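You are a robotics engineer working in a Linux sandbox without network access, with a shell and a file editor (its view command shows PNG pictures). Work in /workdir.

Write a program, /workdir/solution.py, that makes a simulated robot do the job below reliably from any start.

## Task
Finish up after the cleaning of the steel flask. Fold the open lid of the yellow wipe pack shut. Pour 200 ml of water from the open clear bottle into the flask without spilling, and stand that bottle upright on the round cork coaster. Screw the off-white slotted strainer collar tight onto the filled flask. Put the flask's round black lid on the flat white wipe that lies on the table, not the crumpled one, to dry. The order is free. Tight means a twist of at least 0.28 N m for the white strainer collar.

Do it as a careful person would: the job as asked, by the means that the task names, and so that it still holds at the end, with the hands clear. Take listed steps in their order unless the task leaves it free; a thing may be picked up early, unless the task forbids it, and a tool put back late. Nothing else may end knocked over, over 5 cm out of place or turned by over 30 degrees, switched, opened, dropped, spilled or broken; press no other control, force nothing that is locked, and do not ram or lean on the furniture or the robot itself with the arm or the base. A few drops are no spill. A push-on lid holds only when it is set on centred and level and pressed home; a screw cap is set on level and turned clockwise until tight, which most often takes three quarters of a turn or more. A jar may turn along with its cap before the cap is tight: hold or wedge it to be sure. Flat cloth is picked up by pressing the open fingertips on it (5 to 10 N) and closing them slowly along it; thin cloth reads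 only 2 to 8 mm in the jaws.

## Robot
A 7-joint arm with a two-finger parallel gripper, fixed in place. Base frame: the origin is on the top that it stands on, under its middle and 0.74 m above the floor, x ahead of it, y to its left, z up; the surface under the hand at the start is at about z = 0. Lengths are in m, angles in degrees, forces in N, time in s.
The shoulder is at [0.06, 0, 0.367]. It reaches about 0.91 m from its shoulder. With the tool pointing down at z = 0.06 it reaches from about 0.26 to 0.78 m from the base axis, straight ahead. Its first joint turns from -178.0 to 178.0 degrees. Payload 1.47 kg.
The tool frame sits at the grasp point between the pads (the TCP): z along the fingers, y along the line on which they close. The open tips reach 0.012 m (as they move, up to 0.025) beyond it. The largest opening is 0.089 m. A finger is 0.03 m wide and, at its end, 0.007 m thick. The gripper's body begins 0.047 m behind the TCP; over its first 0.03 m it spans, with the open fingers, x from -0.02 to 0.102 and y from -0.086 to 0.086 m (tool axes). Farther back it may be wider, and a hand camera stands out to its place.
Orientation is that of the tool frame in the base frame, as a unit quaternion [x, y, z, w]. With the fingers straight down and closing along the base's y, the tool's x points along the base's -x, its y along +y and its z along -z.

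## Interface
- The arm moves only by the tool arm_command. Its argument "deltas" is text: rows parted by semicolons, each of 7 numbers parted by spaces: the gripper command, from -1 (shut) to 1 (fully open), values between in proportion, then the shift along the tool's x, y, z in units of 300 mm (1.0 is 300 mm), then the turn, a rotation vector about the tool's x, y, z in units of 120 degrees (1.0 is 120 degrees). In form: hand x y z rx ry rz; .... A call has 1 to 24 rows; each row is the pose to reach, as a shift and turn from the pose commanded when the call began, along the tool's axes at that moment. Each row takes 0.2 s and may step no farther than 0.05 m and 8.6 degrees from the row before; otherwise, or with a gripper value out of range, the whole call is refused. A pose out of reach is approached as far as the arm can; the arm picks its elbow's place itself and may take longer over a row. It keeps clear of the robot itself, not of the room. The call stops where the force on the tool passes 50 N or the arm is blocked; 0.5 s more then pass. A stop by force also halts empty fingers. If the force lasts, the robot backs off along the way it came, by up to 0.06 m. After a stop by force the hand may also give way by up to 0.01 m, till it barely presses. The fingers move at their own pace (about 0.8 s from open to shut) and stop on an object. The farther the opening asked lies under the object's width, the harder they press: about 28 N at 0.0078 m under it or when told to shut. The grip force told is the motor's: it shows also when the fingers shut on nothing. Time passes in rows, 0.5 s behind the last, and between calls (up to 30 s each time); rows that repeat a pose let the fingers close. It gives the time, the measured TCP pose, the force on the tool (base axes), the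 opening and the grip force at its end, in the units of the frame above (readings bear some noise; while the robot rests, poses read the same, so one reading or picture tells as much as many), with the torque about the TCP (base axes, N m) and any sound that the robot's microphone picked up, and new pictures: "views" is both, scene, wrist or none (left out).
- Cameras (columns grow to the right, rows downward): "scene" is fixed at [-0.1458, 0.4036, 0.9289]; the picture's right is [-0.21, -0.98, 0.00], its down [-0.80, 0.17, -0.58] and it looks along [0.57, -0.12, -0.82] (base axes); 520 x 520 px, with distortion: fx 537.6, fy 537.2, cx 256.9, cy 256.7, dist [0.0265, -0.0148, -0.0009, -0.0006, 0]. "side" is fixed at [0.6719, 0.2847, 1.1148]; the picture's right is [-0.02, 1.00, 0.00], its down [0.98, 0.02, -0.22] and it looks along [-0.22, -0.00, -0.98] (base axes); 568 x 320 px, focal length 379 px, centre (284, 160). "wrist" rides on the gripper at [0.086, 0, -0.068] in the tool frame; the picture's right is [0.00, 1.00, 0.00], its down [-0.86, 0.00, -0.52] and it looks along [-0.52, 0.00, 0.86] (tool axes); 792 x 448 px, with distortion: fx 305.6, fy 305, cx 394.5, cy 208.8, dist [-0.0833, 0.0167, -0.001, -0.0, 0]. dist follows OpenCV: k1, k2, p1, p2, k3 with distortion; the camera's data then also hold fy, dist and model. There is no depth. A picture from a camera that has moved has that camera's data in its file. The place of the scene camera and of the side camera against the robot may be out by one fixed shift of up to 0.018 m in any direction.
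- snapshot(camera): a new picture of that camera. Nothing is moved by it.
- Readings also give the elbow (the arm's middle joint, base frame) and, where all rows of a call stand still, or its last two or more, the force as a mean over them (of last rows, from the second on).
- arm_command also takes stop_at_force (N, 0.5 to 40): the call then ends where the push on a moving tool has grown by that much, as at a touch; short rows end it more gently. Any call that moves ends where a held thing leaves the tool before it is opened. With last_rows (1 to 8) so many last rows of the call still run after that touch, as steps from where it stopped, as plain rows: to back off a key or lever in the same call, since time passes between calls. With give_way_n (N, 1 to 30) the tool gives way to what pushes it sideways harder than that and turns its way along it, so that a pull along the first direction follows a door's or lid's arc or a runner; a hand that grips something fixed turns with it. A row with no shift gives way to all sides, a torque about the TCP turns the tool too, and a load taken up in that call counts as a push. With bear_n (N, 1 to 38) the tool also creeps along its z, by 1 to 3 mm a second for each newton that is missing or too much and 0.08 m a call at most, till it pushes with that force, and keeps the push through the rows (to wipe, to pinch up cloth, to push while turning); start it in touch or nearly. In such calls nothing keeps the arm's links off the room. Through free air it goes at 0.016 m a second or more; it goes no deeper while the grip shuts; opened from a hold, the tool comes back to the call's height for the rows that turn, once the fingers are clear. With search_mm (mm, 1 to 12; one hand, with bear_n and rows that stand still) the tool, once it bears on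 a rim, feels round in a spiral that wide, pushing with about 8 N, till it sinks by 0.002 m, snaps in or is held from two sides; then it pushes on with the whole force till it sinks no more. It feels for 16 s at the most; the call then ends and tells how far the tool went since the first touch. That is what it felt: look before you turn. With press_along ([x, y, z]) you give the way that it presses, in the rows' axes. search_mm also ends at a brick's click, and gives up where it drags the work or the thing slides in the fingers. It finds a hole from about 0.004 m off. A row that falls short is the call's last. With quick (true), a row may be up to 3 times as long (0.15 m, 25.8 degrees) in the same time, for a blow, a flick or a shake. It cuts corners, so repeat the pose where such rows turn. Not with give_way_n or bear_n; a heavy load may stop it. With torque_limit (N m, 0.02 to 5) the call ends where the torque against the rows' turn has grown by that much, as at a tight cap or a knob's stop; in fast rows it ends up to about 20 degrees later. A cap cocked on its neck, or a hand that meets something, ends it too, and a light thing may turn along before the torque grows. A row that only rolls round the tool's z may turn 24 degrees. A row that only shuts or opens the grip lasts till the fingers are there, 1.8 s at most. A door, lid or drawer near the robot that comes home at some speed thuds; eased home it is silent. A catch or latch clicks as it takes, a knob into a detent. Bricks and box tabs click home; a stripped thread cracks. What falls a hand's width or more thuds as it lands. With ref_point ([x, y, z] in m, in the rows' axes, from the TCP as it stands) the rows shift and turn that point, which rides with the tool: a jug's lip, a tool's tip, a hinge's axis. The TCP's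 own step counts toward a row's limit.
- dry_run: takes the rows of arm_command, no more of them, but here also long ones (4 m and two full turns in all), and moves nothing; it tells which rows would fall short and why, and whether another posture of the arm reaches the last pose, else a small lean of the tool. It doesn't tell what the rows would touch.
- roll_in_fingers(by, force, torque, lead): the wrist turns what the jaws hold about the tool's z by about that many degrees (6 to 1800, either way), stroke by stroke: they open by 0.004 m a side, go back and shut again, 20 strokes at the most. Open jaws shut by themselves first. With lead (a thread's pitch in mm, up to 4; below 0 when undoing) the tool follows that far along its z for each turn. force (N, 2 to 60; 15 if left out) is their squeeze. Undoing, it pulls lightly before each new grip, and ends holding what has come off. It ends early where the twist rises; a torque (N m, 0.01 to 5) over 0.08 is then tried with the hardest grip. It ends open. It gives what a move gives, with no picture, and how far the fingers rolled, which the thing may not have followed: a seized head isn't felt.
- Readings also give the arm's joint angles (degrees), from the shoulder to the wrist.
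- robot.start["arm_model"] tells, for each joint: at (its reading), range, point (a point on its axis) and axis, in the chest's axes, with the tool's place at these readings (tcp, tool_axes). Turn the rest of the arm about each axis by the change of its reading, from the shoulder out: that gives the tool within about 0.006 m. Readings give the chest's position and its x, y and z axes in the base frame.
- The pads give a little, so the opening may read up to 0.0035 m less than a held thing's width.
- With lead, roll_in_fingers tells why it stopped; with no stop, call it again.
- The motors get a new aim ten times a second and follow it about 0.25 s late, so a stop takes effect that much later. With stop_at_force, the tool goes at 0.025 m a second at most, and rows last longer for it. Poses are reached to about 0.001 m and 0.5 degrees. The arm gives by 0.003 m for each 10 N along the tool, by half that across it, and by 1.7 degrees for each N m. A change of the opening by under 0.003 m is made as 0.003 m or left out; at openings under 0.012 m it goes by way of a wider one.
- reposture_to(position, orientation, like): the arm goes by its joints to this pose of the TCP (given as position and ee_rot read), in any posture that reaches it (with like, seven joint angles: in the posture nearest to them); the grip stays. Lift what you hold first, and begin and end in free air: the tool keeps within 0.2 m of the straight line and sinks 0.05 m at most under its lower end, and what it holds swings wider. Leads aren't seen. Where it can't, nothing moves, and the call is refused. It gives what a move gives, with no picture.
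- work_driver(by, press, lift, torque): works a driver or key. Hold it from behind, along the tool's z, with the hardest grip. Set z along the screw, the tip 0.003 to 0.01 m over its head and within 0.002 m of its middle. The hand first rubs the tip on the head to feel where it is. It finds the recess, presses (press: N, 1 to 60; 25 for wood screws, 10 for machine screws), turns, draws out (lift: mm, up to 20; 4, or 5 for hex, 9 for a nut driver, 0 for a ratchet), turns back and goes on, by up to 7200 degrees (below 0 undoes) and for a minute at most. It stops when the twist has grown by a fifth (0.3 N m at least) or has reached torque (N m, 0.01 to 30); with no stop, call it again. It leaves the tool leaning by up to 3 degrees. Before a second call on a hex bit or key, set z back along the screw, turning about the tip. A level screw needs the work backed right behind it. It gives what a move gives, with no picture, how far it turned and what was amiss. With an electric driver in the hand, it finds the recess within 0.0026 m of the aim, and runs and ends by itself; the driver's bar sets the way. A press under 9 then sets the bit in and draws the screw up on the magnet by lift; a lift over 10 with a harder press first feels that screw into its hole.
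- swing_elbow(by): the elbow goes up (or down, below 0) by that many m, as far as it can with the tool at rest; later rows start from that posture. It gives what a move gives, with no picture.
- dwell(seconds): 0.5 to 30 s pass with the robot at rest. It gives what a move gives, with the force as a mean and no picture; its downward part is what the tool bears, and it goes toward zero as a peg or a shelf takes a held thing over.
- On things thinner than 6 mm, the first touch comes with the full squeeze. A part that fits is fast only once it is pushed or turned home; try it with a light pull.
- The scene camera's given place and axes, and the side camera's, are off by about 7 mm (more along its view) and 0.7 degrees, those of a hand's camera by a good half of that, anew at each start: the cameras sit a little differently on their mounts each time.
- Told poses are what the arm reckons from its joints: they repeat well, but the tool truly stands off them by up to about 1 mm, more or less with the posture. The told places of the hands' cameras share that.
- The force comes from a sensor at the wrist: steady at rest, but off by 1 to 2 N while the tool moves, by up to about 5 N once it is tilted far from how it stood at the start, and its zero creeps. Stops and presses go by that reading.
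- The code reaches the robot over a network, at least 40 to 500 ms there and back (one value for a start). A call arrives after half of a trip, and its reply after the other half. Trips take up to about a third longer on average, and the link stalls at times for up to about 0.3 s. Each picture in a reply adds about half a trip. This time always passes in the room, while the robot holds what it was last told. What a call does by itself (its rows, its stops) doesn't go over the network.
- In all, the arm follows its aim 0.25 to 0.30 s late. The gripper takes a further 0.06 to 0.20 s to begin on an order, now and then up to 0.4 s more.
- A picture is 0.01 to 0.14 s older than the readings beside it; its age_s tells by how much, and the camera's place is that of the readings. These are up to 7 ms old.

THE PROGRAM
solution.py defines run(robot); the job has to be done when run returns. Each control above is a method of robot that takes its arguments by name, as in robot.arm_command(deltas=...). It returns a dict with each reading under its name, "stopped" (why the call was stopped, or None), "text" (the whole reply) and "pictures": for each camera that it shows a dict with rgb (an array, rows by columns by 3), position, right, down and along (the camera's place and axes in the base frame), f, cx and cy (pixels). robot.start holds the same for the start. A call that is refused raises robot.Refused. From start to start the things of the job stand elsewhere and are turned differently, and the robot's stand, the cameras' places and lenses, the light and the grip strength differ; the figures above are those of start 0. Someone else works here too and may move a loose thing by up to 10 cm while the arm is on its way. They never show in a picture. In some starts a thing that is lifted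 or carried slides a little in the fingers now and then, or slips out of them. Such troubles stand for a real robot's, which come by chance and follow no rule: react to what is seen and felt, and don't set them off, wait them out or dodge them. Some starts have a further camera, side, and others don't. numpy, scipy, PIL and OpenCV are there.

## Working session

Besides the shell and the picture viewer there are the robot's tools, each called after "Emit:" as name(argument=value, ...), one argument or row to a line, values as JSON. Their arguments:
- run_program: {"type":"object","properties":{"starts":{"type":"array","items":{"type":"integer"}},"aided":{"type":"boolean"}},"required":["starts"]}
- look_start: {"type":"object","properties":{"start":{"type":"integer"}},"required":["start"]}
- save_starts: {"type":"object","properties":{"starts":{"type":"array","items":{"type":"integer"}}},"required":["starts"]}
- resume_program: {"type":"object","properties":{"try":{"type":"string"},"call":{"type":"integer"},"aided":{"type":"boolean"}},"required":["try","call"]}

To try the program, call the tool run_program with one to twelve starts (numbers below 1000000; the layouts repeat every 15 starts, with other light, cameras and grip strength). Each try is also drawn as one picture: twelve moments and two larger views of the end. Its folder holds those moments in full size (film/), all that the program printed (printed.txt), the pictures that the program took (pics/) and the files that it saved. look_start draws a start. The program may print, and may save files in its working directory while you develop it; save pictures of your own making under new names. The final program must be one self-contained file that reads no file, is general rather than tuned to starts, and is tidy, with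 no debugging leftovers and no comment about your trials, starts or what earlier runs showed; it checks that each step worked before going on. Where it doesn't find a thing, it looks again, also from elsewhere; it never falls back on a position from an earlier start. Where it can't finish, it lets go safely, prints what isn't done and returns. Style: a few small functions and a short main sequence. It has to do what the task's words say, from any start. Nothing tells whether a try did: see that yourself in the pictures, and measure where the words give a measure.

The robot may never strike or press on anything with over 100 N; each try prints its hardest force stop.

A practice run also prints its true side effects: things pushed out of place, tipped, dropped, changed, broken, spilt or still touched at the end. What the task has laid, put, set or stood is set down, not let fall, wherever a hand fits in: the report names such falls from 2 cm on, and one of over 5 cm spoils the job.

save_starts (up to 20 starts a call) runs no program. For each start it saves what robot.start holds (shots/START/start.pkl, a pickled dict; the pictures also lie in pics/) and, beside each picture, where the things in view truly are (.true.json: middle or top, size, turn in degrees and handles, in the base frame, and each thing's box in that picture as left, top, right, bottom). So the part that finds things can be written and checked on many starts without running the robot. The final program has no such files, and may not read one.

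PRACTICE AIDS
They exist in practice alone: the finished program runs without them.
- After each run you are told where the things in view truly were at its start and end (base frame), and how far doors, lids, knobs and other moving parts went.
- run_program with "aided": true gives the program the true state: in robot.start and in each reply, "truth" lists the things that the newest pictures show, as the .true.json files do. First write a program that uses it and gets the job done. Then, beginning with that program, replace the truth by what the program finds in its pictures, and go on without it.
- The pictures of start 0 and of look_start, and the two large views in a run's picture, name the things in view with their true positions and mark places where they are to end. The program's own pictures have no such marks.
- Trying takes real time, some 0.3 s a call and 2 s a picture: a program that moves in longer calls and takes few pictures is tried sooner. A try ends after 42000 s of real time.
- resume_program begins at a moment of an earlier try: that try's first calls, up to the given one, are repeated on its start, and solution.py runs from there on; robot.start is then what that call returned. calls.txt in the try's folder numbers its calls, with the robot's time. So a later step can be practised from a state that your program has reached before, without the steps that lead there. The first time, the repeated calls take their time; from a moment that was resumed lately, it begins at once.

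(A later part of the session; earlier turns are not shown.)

View /workdir/v/scene_0.png

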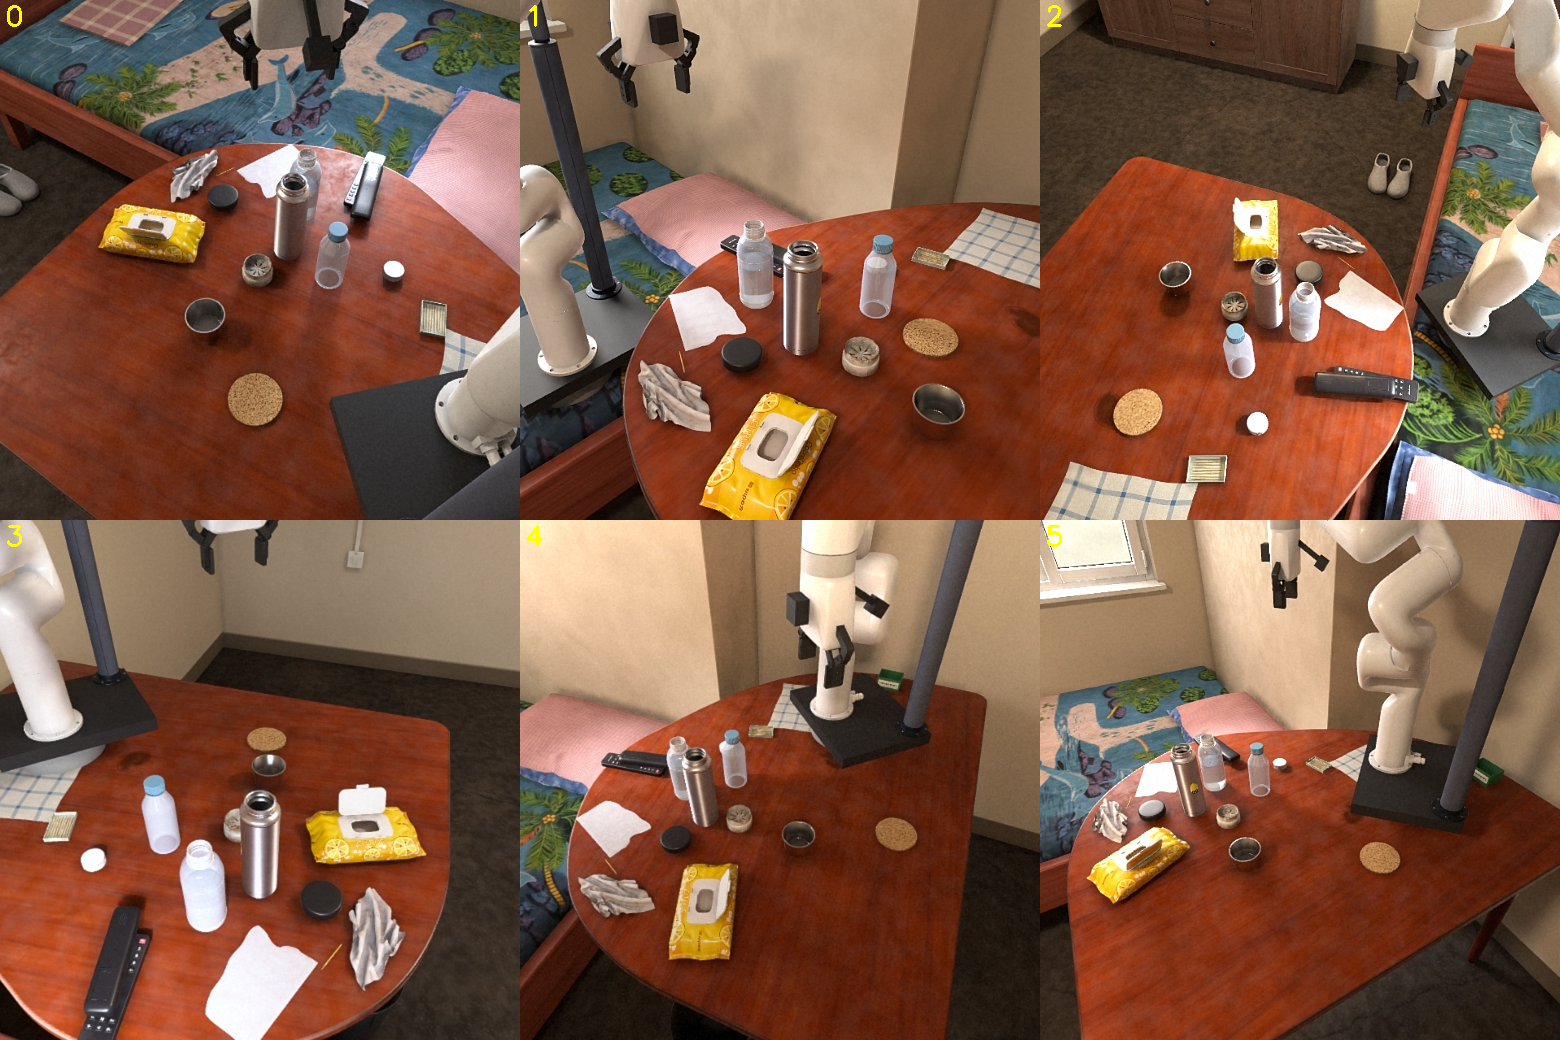

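View /workdir/v/scene_6.png

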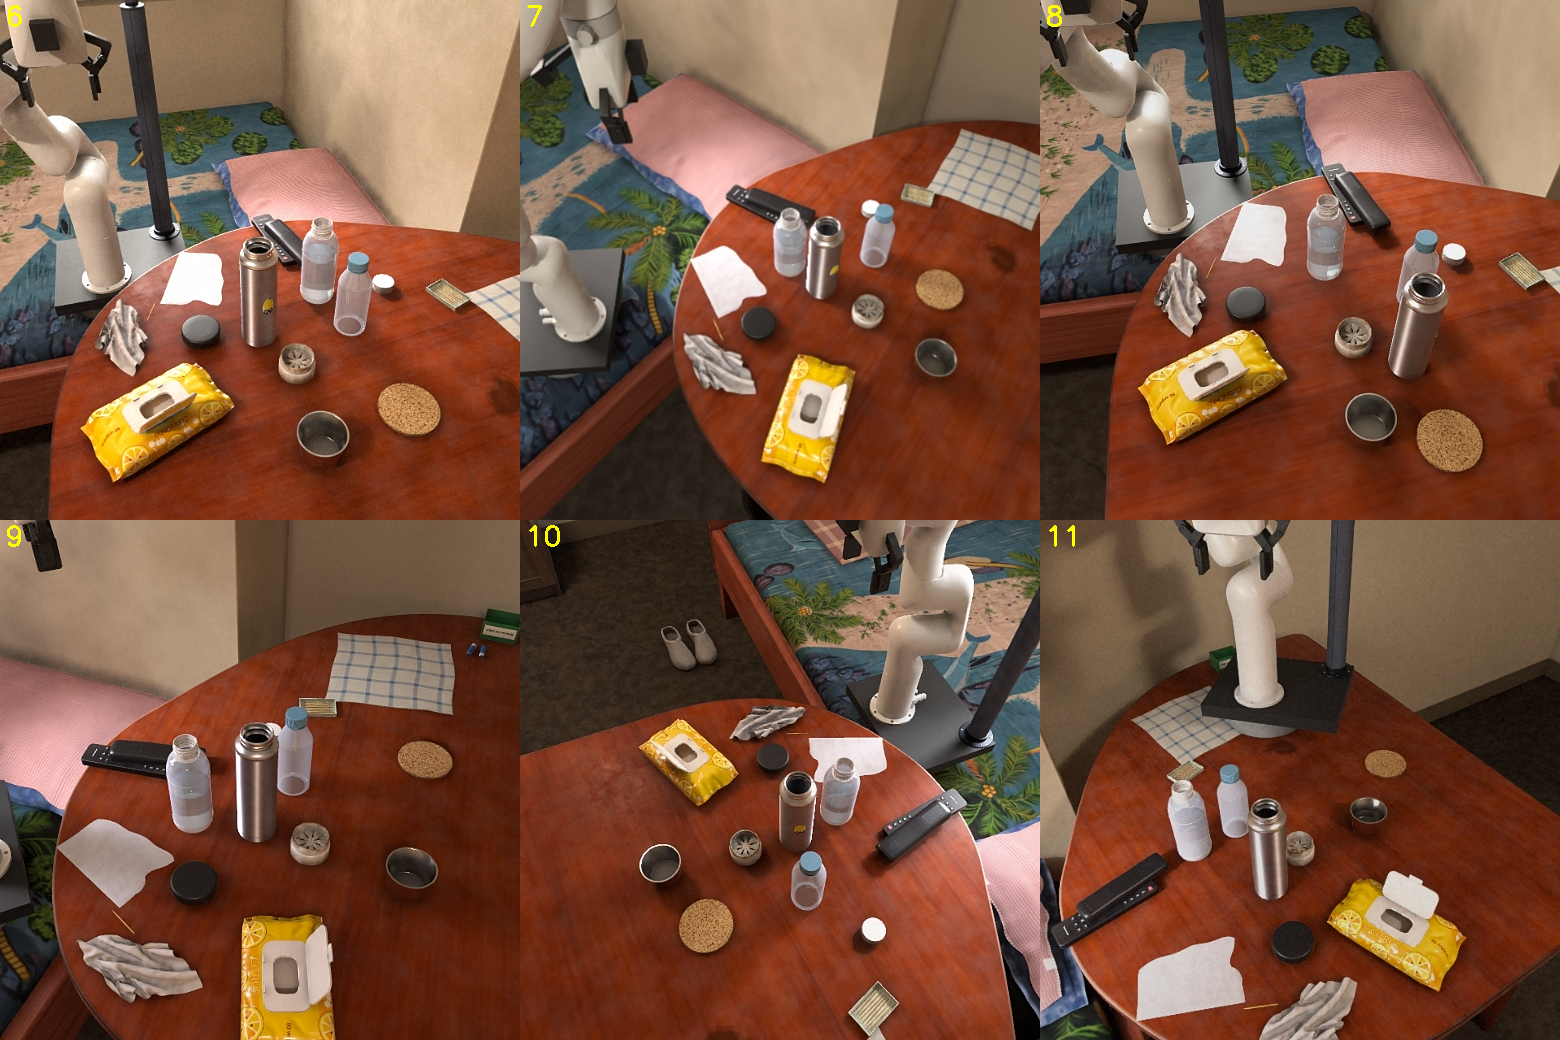

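View /workdir/v/scene_12.png

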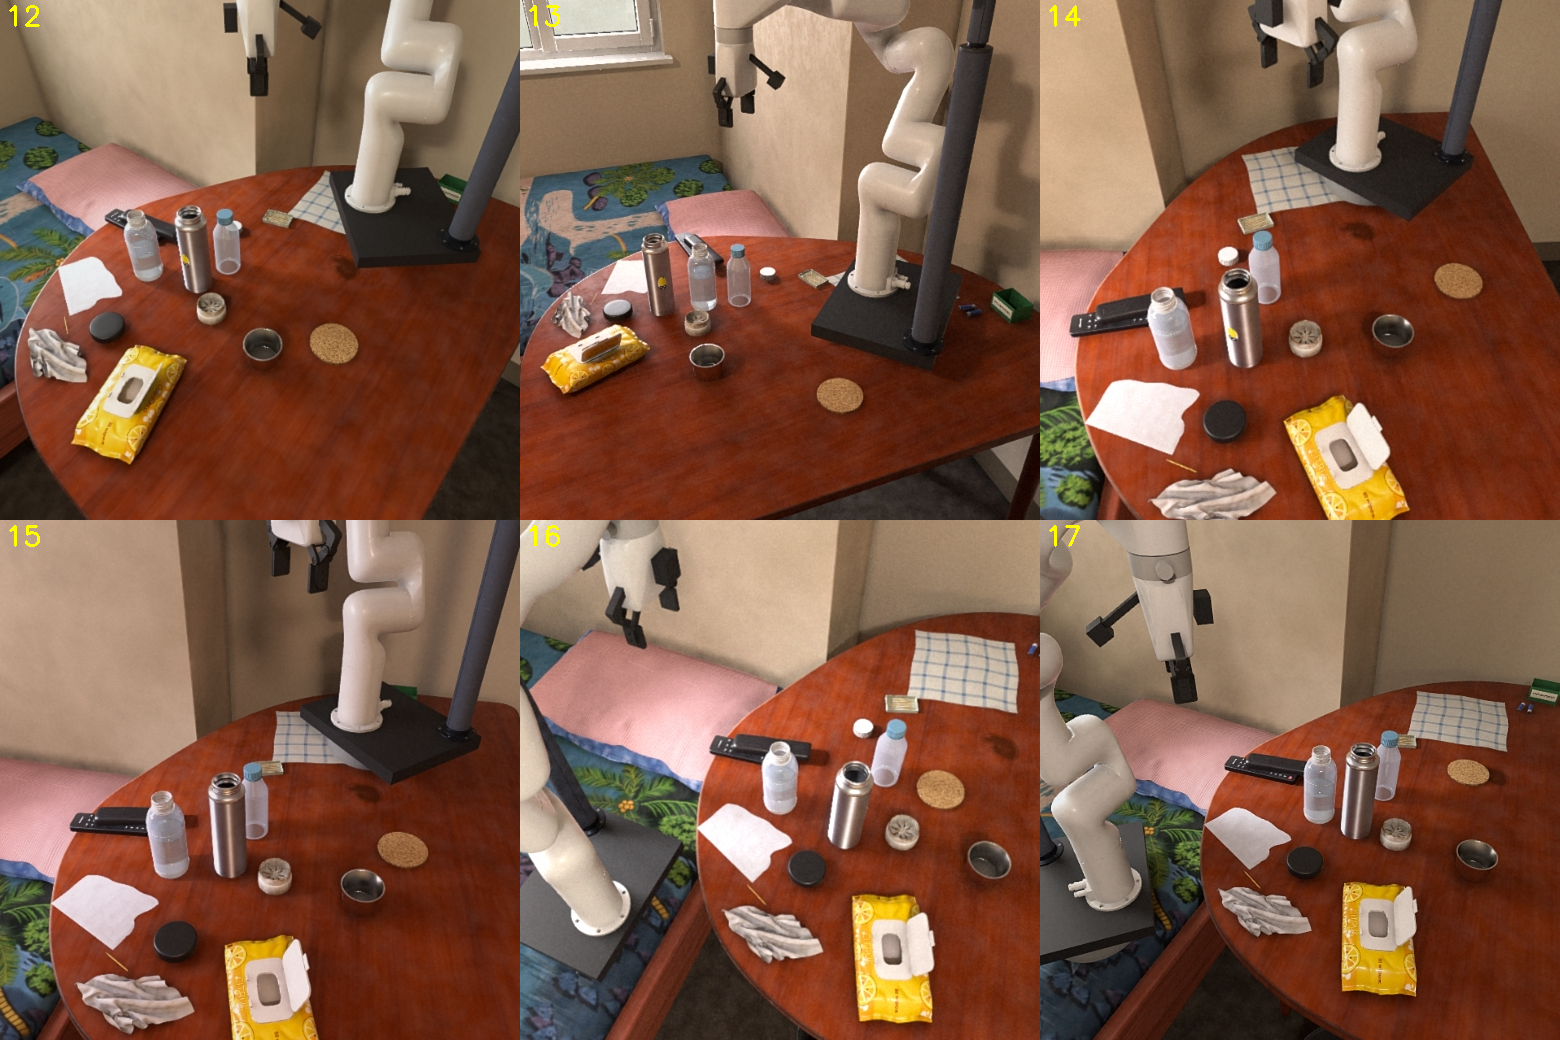

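View /workdir/v/wrist_0.png

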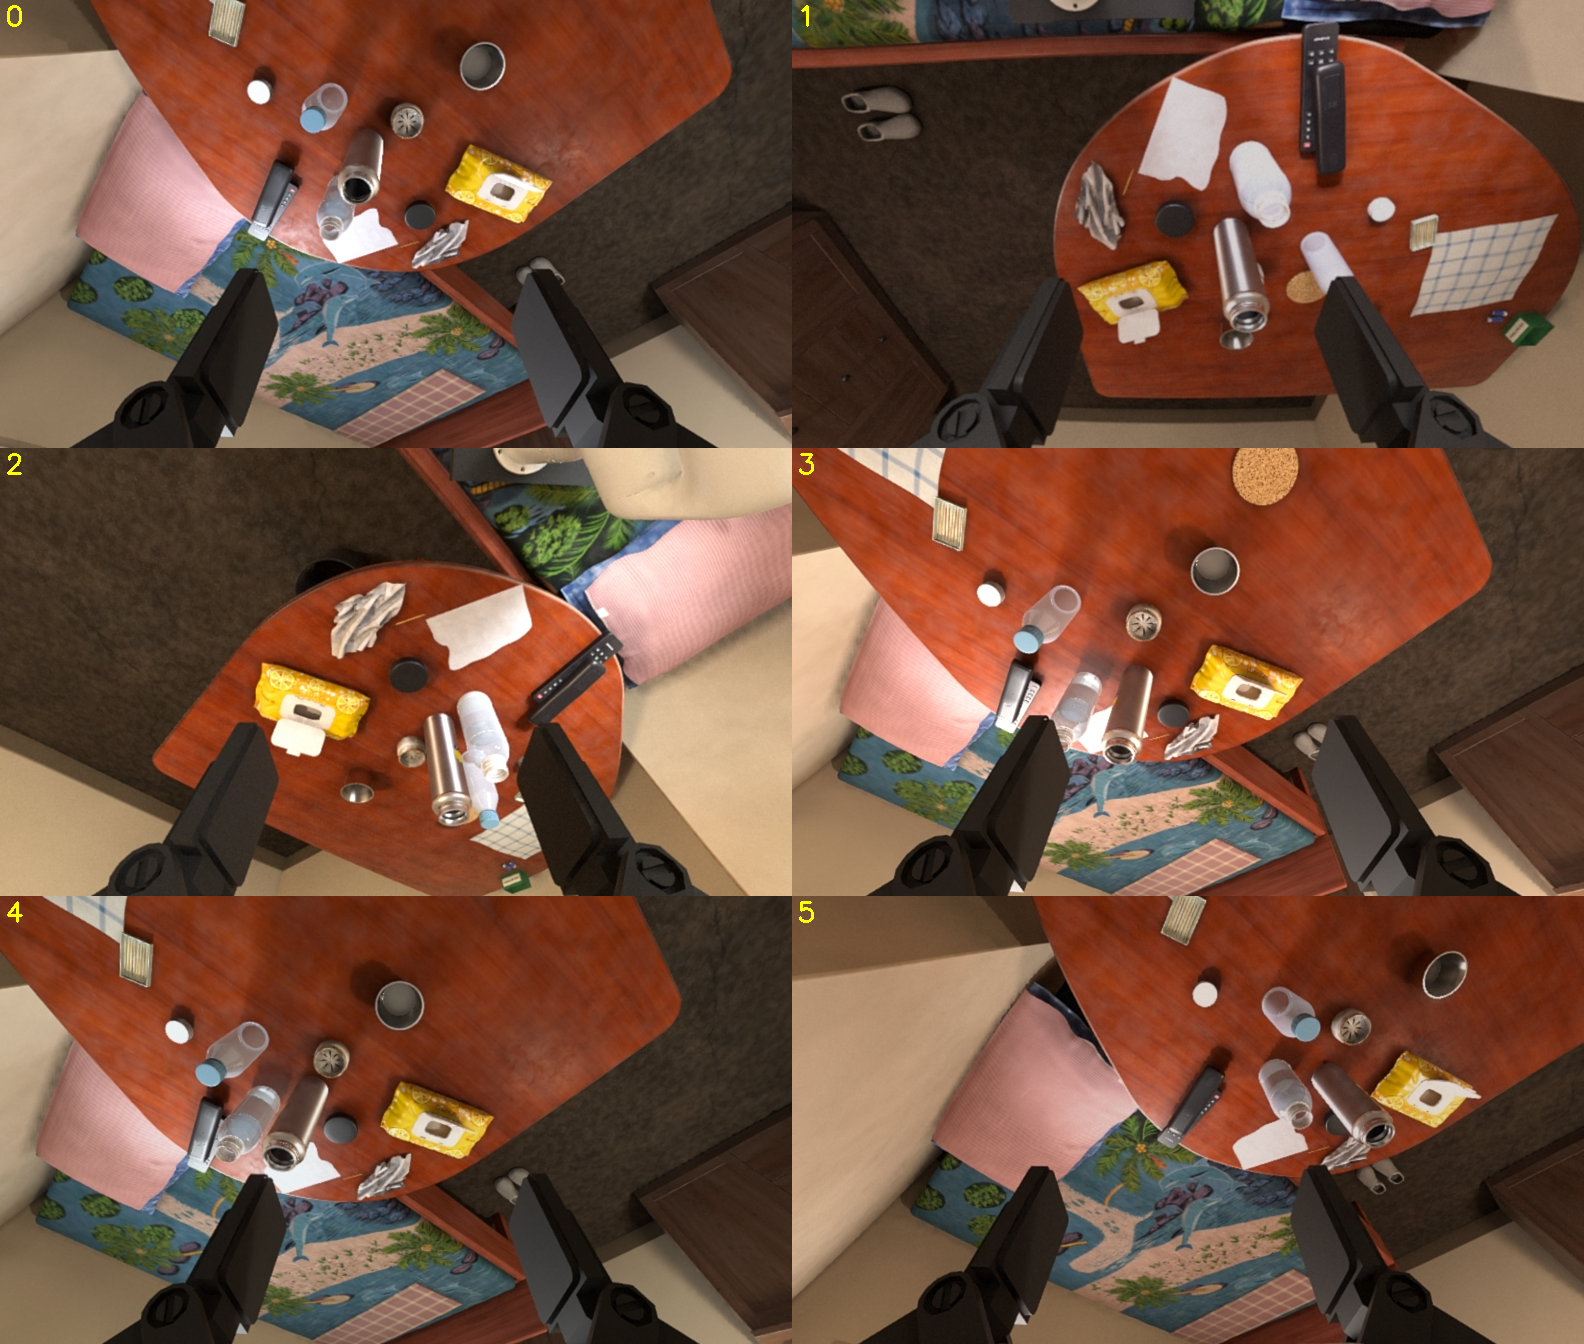

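View /workdir/v/side_0.png

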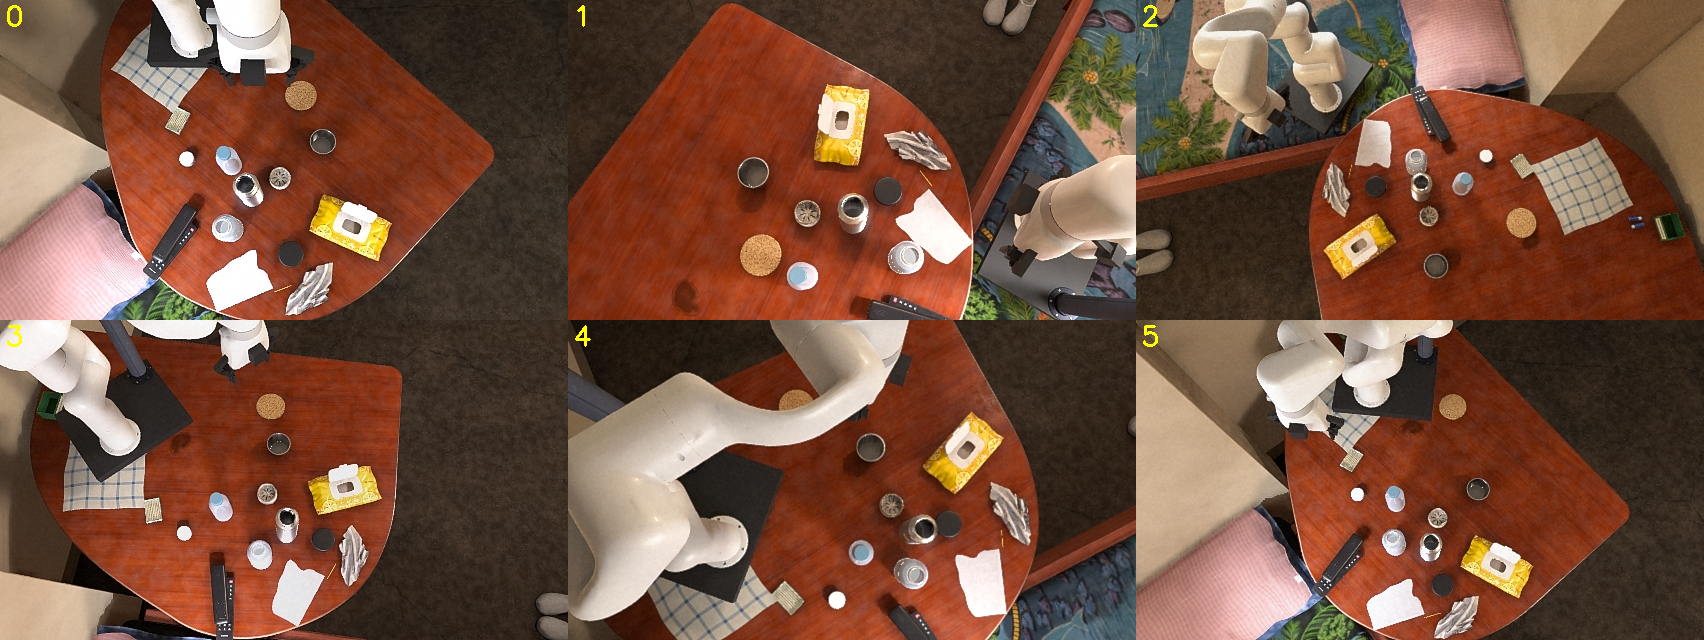

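```bash
cd /workdir && cat > truth.py <<'E'
import json,glob,sys
def truth(s):
    T={}
    for f in glob.glob(f'shots/{s}/pics/*.true.json'):
        for t in json.load(open(f))['things']: T[t['name']]=t
    return T
if __name__=='__main__':
  for s in range(20):
    T=truth(s)
    print(s, ' | '.join(f"{n[:9]} {t['centre'][0]:.3f},{t['centre'][1]:.3f},{t['centre'][2]:.3f}"+(f" now{t['now']:.0f}" if 'now' in t else '') for n,t in sorted(T.items())))
  for s in range(0,20,4):
    print(s,[(n,t.get('size'),t.get('foot_top_z')) for n,t in sorted(truth(s).items())])
E
python3 truth.py
```

```text
0 black fla 0.686,0.304,0.013 | blue bott 0.428,0.123,0.159 | coaster 0.198,0.331,0.003 | folded wi 0.769,0.155,0.001 | steel fla 0.519,0.188,0.107 | water bot 0.620,0.131,0.090 | wipe pack 0.571,0.490,0.075 now115
1 battery c 0.236,0.413,0.303 | black fla 0.465,0.180,0.283 | coaster 0.656,0.474,0.273 | flat remo 0.273,0.391,0.284 now-0 | flat remo 0.187,0.379,0.284 now-0 | flat remo 0.199,0.381,0.284 now-0 | folded wi 0.316,0.196,0.271 | steel fla 0.504,0.287,0.377 | water bot 0.353,0.308,0.360 | wipe pack 0.693,0.100,0.345 now115
2 black fla 0.458,-0.211,0.283 | coaster 0.940,-0.048,0.273 | crumpled  0.349,-0.291,0.278 | folded wi 0.362,-0.085,0.271 | steel fla 0.598,-0.142,0.377 | used toot 0.351,-0.212,0.271 | water bot 0.537,-0.075,0.360 | wipe pack 0.561,-0.419,0.345 now115
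3 black fla 0.692,0.319,0.013 | blue bott 0.428,0.123,0.159 | coaster 0.217,0.469,0.003 | folded wi 0.769,0.155,0.001 | steel fla 0.602,0.243,0.107 | water bot 0.620,0.131,0.090 | wipe pack 0.571,0.490,0.075 now115
4 black fla 0.591,0.236,0.013 | blue bott 0.392,0.087,0.159 | coaster 0.087,0.414,0.003 | folded wi 0.734,0.120,0.001 | steel fla 0.505,0.184,0.107 | water bot 0.526,0.081,0.090 | wipe pack 0.535,0.454,0.075 now115
5 black fla 0.686,0.304,0.013 | blue bott 0.428,0.123,0.159 | coaster 0.044,0.287,0.003 | folded wi 0.769,0.155,0.001 | steel fla 0.581,0.252,0.107 | water bot 0.572,0.136,0.090 | wipe pack 0.571,0.490,0.075 now115
6 black fla 0.489,0.182,0.283 | coaster 0.737,0.481,0.273 | crumpled  0.452,0.041,0.278 | folded wi 0.316,0.196,0.271 | steel fla 0.512,0.288,0.377 | used toot 0.398,0.097,0.271 | water bot 0.434,0.431,0.360 | wipe pack 0.693,0.100,0.345 now115
7 black fla 0.506,-0.140,0.283 | coaster 0.903,-0.077,0.273 | folded wi 0.433,-0.014,0.271 | steel fla 0.647,-0.050,0.377 | water bot 0.582,0.011,0.360 | wipe pack 0.631,-0.348,0.345 now115
8 black fla 0.506,0.155,0.283 | coaster 0.808,0.434,0.273 | crumpled  0.452,0.041,0.278 | folded wi 0.316,0.196,0.271 | steel fla 0.665,0.411,0.377 | used toot 0.398,0.097,0.271 | water bot 0.435,0.315,0.360 | wipe pack 0.693,0.100,0.345 now115
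9 battery c 0.388,-0.017,0.303 | black fla 0.396,-0.336,0.283 | blue bott 0.633,-0.193,0.429 | coaster 0.888,-0.234,0.273 | flat remo 0.338,0.006,0.284 now-0 | flat remo 0.330,-0.005,0.284 now-0 | flat remo 0.339,-0.013,0.284 now-0 | flat remo 0.383,-0.027,0.277 | flat remo 0.348,-0.001,0.284 now-0 | flat remo 0.347,0.018,0.284 now-0 | folded wi 0.292,-0.226,0.271 | rounded r 0.429,-0.040,0.295 | steel fla 0.533,-0.261,0.377 | water bot 0.441,-0.202,0.360 | wipe pack 0.490,-0.560,0.345 now115
10 black fla 0.480,0.150,0.283 | coaster 0.730,0.444,0.273 | folded wi 0.316,0.196,0.271 | steel fla 0.506,0.341,0.377 | used toot 0.398,0.097,0.271 | water bot 0.404,0.319,0.360 | wipe pack 0.693,0.100,0.345 now115
11 black fla 0.670,0.235,0.013 | blue bott 0.428,0.052,0.159 | coaster 0.145,0.342,0.003 | folded wi 0.769,0.085,0.001 | steel fla 0.556,0.165,0.107 | water bot 0.504,-0.012,0.090 | wipe pack 0.571,0.419,0.075 now115
12 black fla 0.686,0.304,0.013 | blue bott 0.428,0.123,0.159 | coaster 0.211,0.368,0.003 | folded wi 0.769,0.155,0.001 | frosted b 0.428,0.123,0.082 | steel fla 0.499,0.175,0.107 | water bot 0.620,0.131,0.090 | wipe pack 0.571,0.490,0.075 now115
13 black fla 0.644,0.274,0.013 | blue bott 0.392,0.087,0.159 | coaster 0.033,0.301,0.003 | folded wi 0.734,0.120,0.001 | steel fla 0.557,0.204,0.107 | water bot 0.468,0.143,0.090 | wipe pack 0.535,0.454,0.075 now115
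14 black fla 0.721,0.246,0.013 | blue bott 0.463,0.087,0.159 | coaster 0.159,0.368,0.003 | folded wi 0.805,0.120,0.001 | frosted b 0.463,0.087,0.082 | steel fla 0.597,0.165,0.107 | water bot 0.686,0.075,0.090 | wipe pack 0.606,0.454,0.075 now115
15 black fla 0.686,0.304,0.013 | blue bott 0.428,0.123,0.159 | coaster 0.198,0.331,0.003 | folded wi 0.769,0.155,0.001 | steel fla 0.519,0.188,0.107 | water bot 0.620,0.131,0.090 | wipe pack 0.571,0.490,0.075 now115
16 battery c 0.236,0.413,0.303 | black fla 0.465,0.180,0.283 | coaster 0.656,0.474,0.273 | flat remo 0.185,0.394,0.284 now-0 | flat remo 0.187,0.379,0.284 now-0 | flat remo 0.199,0.381,0.284 now-0 | flat remo 0.240,0.401,0.277 | flat remo 0.197,0.395,0.284 now-0 | flat remo 0.183,0.408,0.284 now-0 | folded wi 0.316,0.196,0.271 | rounded r 0.282,0.425,0.295 | steel fla 0.504,0.287,0.377 | water bot 0.353,0.308,0.360 | wipe pack 0.693,0.100,0.345 now115
17 black fla 0.458,-0.211,0.283 | coaster 0.940,-0.048,0.273 | crumpled  0.349,-0.291,0.278 | folded wi 0.362,-0.085,0.271 | steel fla 0.598,-0.142,0.377 | used toot 0.351,-0.212,0.271 | water bot 0.537,-0.075,0.360 | wipe pack 0.561,-0.419,0.345 now115
18 black fla 0.692,0.319,0.013 | coaster 0.217,0.469,0.003 | folded wi 0.769,0.155,0.001 | steel fla 0.602,0.243,0.107 | water bot 0.620,0.131,0.090 | wipe pack 0.571,0.490,0.075 now115
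19 black fla 0.591,0.236,0.013 | blue bott 0.392,0.087,0.159 | coaster 0.087,0.414,0.003 | folded wi 0.734,0.120,0.001 | steel fla 0.505,0.184,0.107 | water bot 0.526,0.081,0.090 | wipe pack 0.535,0.454,0.075 now115
0 [('black flask lid', [0.073, 0.073, 0.025], [0.0, 0.025]), ('blue bottle cap', [0.036, 0.036, 0.016], [0.151, 0.167]), ('coaster', [0.1, 0.1, 0.006], [0.0, 0.006]), ('folded wipe', None, None), ('steel flask', [0.064, 0.064, 0.213], [0.0, 0.213]), ('water bottle', [0.069, 0.067, 0.179], [0.0, 0.179]), ('wipe pack lid', None, None)]
4 [('black flask lid', [0.073, 0.073, 0.025], [0.0, 0.025]), ('blue bottle cap', [0.036, 0.036, 0.016], [0.151, 0.167]), ('coaster', [0.1, 0.1, 0.006], [0.0, 0.006]), ('folded wipe', None, None), ('steel flask', [0.064, 0.064, 0.213], [0.0, 0.213]), ('water bottle', [0.069, 0.067, 0.179], [0.0, 0.179]), ('wipe pack lid', None, None)]
8 [('black flask lid', [0.073, 0.073, 0.025], [0.27, 0.295]), ('coaster', [0.1, 0.1, 0.006], [0.27, 0.276]), ('crumpled wipe', None, None), ('folded wipe', None, None), ('steel flask', [0.064, 0.064, 0.213], [0.27, 0.483]), ('used toothpick', [0.065, 0.002, 0.002], [0.27, 0.272]), ('water bottle', [0.069, 0.067, 0.179], [0.27, 0.449]), ('wipe pack lid', None, None)]
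12 [('black flask lid', [0.073, 0.073, 0.025], [0.0, 0.025]), ('blue bottle cap', [0.036, 0.036, 0.016], [0.151, 0.167]), ('coaster', [0.1, 0.1, 0.006], [0.0, 0.006]), ('folded wipe', None, None), ('frosted bottle', [0.06, 0.06, 0.163], [0.0, 0.163]), ('steel flask', [0.064, 0.064, 0.213], [0.0, 0.213]), ('water bottle', [0.069, 0.067, 0.179], [0.0, 0.179]), ('wipe pack lid', None, None)]
16 [('battery cover', [0.048, 0.024, 0.002], [0.302, 0.304]), ('black flask lid', [0.073, 0.073, 0.025], [0.27, 0.295]), ('coaster', [0.1, 0.1, 0.006], [0.27, 0.276]), ('flat remote back key', None, None), ('flat remote channel down key', None, None), ('flat remote channel up key', None, None), ('flat remote control', [0.188, 0.049, 0.014], [0.27, 0.284]), ('flat remote mute key', None, None), ('flat remote volume down key', None, None), ('folded wipe', None, None), ('rounded remote control', [0.174, 0.047, 0.019], [0.285, 0.304]), ('steel flask', [0.064, 0.064, 0.213], [0.27, 0.483]), ('water bottle', [0.069, 0.067, 0.179], [0.27, 0.449]), ('wipe pack lid', None, None)]
```

```bash
cd /workdir
cat > base.py <<'E'
import numpy as np, cv2, pickle
from scipy.spatial.transform import Rotation as Rot
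DOWN=np.array([[-1.,0,0],[0,1,0],[0,0,-1]])
def rot(axis,deg):
    a=np.array(axis,float); return Rot.from_rotvec(a/np.linalg.norm(a)*np.radians(deg)).as_matrix()
class Arm:
    def __init__(s,robot):
        s.r=robot; s.last=robot.start; s.sync(); s.g=1.0 if s.last['width']>0.085 else -1.0
    def sync(s):
        s.p=np.array(s.last['position'],float); s.R=Rot.from_quat(s.last['ee_rot']).as_matrix()
    def send(s,poses,**kw):
        rows=[]
        for p,R in poses:
            d=s.R.T@(p-s.p)/0.3; w=Rot.from_matrix(s.R.T@R).as_rotvec(degrees=True)/120
            rows.append(' '.join(f'{v:.6f}' for v in [s.g,*d,*w]))
        s.last=s.r.arm_command(deltas='; '.join(rows),**kw)
        if s.last['stopped'] or 'bear_n' in kw or 'give_way_n' in kw:
            if s.last['stopped']: print('stopped',s.last['stopped'])
            s.sync()
        else: s.p,s.R=poses[-1]
        return s.last
    def move(s,p=None,R=None,step=0.04,turn=8,**kw):
        p=s.p if p is None else np.array(p,float); R=s.R if R is None else R
        w=Rot.from_matrix(s.R.T@R).as_rotvec()
        n=max(1,int(np.ceil(max(np.linalg.norm(p-s.p)/step,np.degrees(np.linalg.norm(w))/turn))))
        poses=[(s.p+(p-s.p)*k/n,s.R@Rot.from_rotvec(w*k/n).as_matrix()) for k in range(1,n+1)]
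        return s.follow(poses,**kw)
    def follow(s,poses,**kw):
        for i in range(0,len(poses),20):
            r=s.send(poses[i:i+20],**kw)
            if r['stopped']: break
        return r
    def grip(s,width):
        s.g=float(np.clip(width/0.0888*2-1,-1,1)); return s.send([(s.p,s.R)]*2)
    def snap(s,cam='wrist'):
        return s.r.snapshot(camera=cam)['pictures'][cam]
E
cat > solution.py <<'E'
import sys; sys.path.insert(0,'/workdir')
from base import *
def run(robot):
    print(robot.start.keys()); print([t['name'] for t in robot.start['truth']] if isinstance(robot.start['truth'],list) else robot.start['truth'])
    a=Arm(robot)
    def look(target,dist,az,el):
        # camera looks at the target from azimuth az (direction of view), el below horizontal
        R=rot([0,0,1],az)@rot([0,1,0],el-58.9)@DOWN
        along=R@np.array([-0.517,0,0.856])
        p=np.array(target)-dist*along-R@np.array([0.086,0,-0.068])
        a.move([a.p[0],a.p[1],max(a.p[2],0.33)]); a.move([p[0],p[1],max(p[2],0.33)],R); r=a.move(p,R)
        print(r['text']); print(np.round(p,4))
        r=robot.snapshot(camera='wrist'); print(r.keys(), [t['name'] for t in r['truth']])
    look([0.47,0.275,0.03],0.17,0,85)
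    look([0.47,0.275,0.03],0.17,-20,50)
    look([0.519,0.188,0.21],0.16,0,85)
    look([0.62,0.131,0.18],0.18,0,85)
    look([0.571,0.49,0.05],0.22,23,70)
    look([0.571,0.49,0.05],0.25,70,45)
    look([0.686,0.304,0.02],0.18,20,70)
    look([0.56,0.16,0.12],0.28,60,35)
    for i in range(4):
        r=robot.dwell(seconds=3); print(r['text'])
E
```

```text
(no output)
```

Emit:
run_program(
  starts=[0],
  aided=true,
)

```text
start 0: the program ran to its end; ended at 54 s after 36 calls; force stops 2, the hardest at 65 N; side effects: none; picture: runs/002_start0/film.png
truly, at the start (base frame, m): wipe pack lid middle [0.571, 0.49, 0.075], turned to 115.0 degrees (shut 0.0, open 150.0); water bottle middle [0.62, 0.131, 0.09], turned 135.0 degrees; steel flask middle [0.519, 0.188, 0.107], turned -4.0 degrees; coaster middle [0.198, 0.331, 0.003], turned 127.0 degrees; black flask lid middle [0.686, 0.304, 0.013], turned 135.0 degrees; folded wipe middle [0.769, 0.155, 0.001], its own corners [[0.769, 0.065, 0.0], [0.677, 0.202, 0.0], [0.734, 0.228, 0.0], [0.77, 0.072, 0.001]], 63% lying open; blue bottle cap middle [0.428, 0.123, 0.159], turned 135.0 degrees
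truly, at the end (base frame, m): wipe pack lid middle [0.571, 0.49, 0.075], turned to 115.0 degrees (shut 0.0, open 150.0); water bottle middle [0.62, 0.131, 0.09], turned 135.0 degrees; steel flask middle [0.519, 0.188, 0.107], turned -3.0 degrees; coaster middle [0.198, 0.331, 0.003], turned 127.0 degrees; black flask lid middle [0.686, 0.304, 0.013], turned 135.0 degrees; folded wipe middle [0.769, 0.155, 0.001], its own corners [[0.769, 0.065, 0.0], [0.677, 0.202, 0.0], [0.734, 0.228, 0.0], [0.77, 0.072, 0.001]], 63% lying open; blue bottle cap middle [0.428, 0.123, 0.159], turned 135.0 degrees; frosted bottle middle [0.428, 0.123, 0.082], turned 135.0 degrees; flat remote power key middle [0.622, 0.017, 0.014], slid to -0.0 (shut 0.0, open 0.001); rounded remote control middle [0.631, -0.03, 0.025], turned 150.0 degrees; flat remote number three key middle [0.633, 0.009, 0.014], slid to -0.0 (shut 0.0, open 0.001); white bottle cap middle [0.41, -0.014, 0.009], turned 135.0 degrees; flat remote number six key middle [0.642, 0.002, 0.014], slid to -0.0 (shut 0.0, open 0.001); flat remote number nine key middle [0.652, -0.006, 0.014], slid to -0.0 (shut 0.0, open 0.001); flat remote brighter key middle [0.661, -0.013, 0.014], slid to -0.0 (shut 0.0, open 0.001); battery cover middle [0.672, -0.054, 0.033], turned 150.0 degrees
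truly, parts that move: wipe pack lid turns from 0 (shut) to 150 (open) degrees: 115 at the start, 115 to 115 on the way, 115 at the end; flat remote power key slides from 0 (shut) to 1 (open) mm: -0 at the start, -0 to -0 on the way, -0 at the end; flat remote number three key slides from 0 (shut) to 1 (open) mm: -0 at the start, -0 to -0 on the way, -0 at the end; flat remote number six key slides from 0 (shut) to 1 (open) mm: -0 at the start, -0 to -0 on the way, -0 at the end; flat remote number nine key slides from 0 (shut) to 1 (open) mm: -0 at the start, -0 to -0 on the way, -0 at the end; flat remote brighter key slides from 0 (shut) to 1 (open) mm: -0 at the start, -0 to -0 on the way, -0 at the end
oint 2, 7 at its end (1 is at the shoulder); short by 0.02 m and 0.0 degrees)
joints allow a turn about the tool's z of: [350.0, 0.0]
chest position: [-0.0001, 0.0001, 0.3672]
chest axes: [[1.0, 0.0, 0.0], [0.0, 1.0, 0.0], [0.0, 0.0, 1.0]]
stops so far: 2, the hardest at 65 N
[0.4984 0.0532 0.2532]
dict_keys(['stopped', 'text', 'taken', 'truth', 'pictures']) ['wipe pack lid', 'water bottle', 'steel flask', 'coaster', 'black flask lid', 'folded wipe', 'blue bottle cap', 'frosted bottle', 'flat remote power key', 'rounded remote control', 'flat remote number three key', 'white bottle cap', 'flat remote number six key', 'flat remote number nine key', 'flat remote brighter key', 'battery cover']
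t: 43.7
position: [0.5118, 0.0691, 0.3119]
ee_rot: [-0.442, 0.882, 0.09, 0.139]
contact_force: [-0.2, 0.0, 0.2]
mean force: [-0.2, 0.14, 0.2]
wrist_torque: [-0.02, -0.02, -0.01]
width: 0.0888
finger_force: 0.1
joint angles: [-56.3, 117.6, 132.7, 125.5, -91.5, 120.3, -175.6]
elbow: [0.245, -0.2079, 0.2629]
chest position: [-0.0001, 0.0001, 0.3672]
chest axes: [[1.0, 0.0, 0.0], [0.0, 1.0, 0.0], [0.0, 0.0, 1.0]]
stops so far: 2, the hardest at 65 N
t: 47.2
position: [0.5118, 0.0691, 0.3119]
ee_rot: [-0.442, 0.882, 0.09, 0.139]
contact_force: [0.0, -0.1, 0.2]
mean force: [-0.18, 0.11, 0.22]
wrist_torque: [-0.01, 0.0, -0.01]
width: 0.0888
finger_force: 0.1
joint angles: [-56.3, 117.6, 132.7, 125.5, -91.5, 120.3, -175.6]
elbow: [0.245, -0.2079, 0.2629]
chest position: [-0.0001, 0.0001, 0.3672]
chest axes: [[1.0, 0.0, 0.0], [0.0, 1.0, 0.0], [0.0, 0.0, 1.0]]
stops so far: 2, the hardest at 65 N
t: 50.8
position: [0.5118, 0.0691, 0.3119]
ee_rot: [-0.442, 0.882, 0.09, 0.139]
contact_force: [0.0, 0.1, 0.2]
mean force: [-0.16, 0.11, 0.23]
wrist_torque: [-0.03, 0.01, 0.0]
width: 0.0888
finger_force: 0.0
joint angles: [-56.3, 117.6, 132.7, 125.5, -91.5, 120.3, -175.6]
elbow: [0.245, -0.2079, 0.2629]
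chest position: [-0.0001, 0.0001, 0.3672]
chest axes: [[1.0, 0.0, 0.0], [0.0, 1.0, 0.0], [0.0, 0.0, 1.0]]
stops so far: 2, the hardest at 65 N
t: 54.4
position: [0.5118, 0.0691, 0.3119]
ee_rot: [-0.442, 0.882, 0.09, 0.139]
contact_force: [-0.2, 0.1, 0.2]
mean force: [-0.15, 0.1, 0.23]
wrist_torque: [-0.03, -0.02, -0.01]
width: 0.0888
finger_force: 0.1
joint angles: [-56.3, 117.6, 132.7, 125.5, -91.5, 120.3, -175.6]
elbow: [0.245, -0.2079, 0.2629]
chest position: [-0.0001, 0.0001, 0.3672]
chest axes: [[1.0, 0.0, 0.0], [0.0, 1.0, 0.0], [0.0, 0.0, 1.0]]
stops so far: 2, the hardest at 65 N
```

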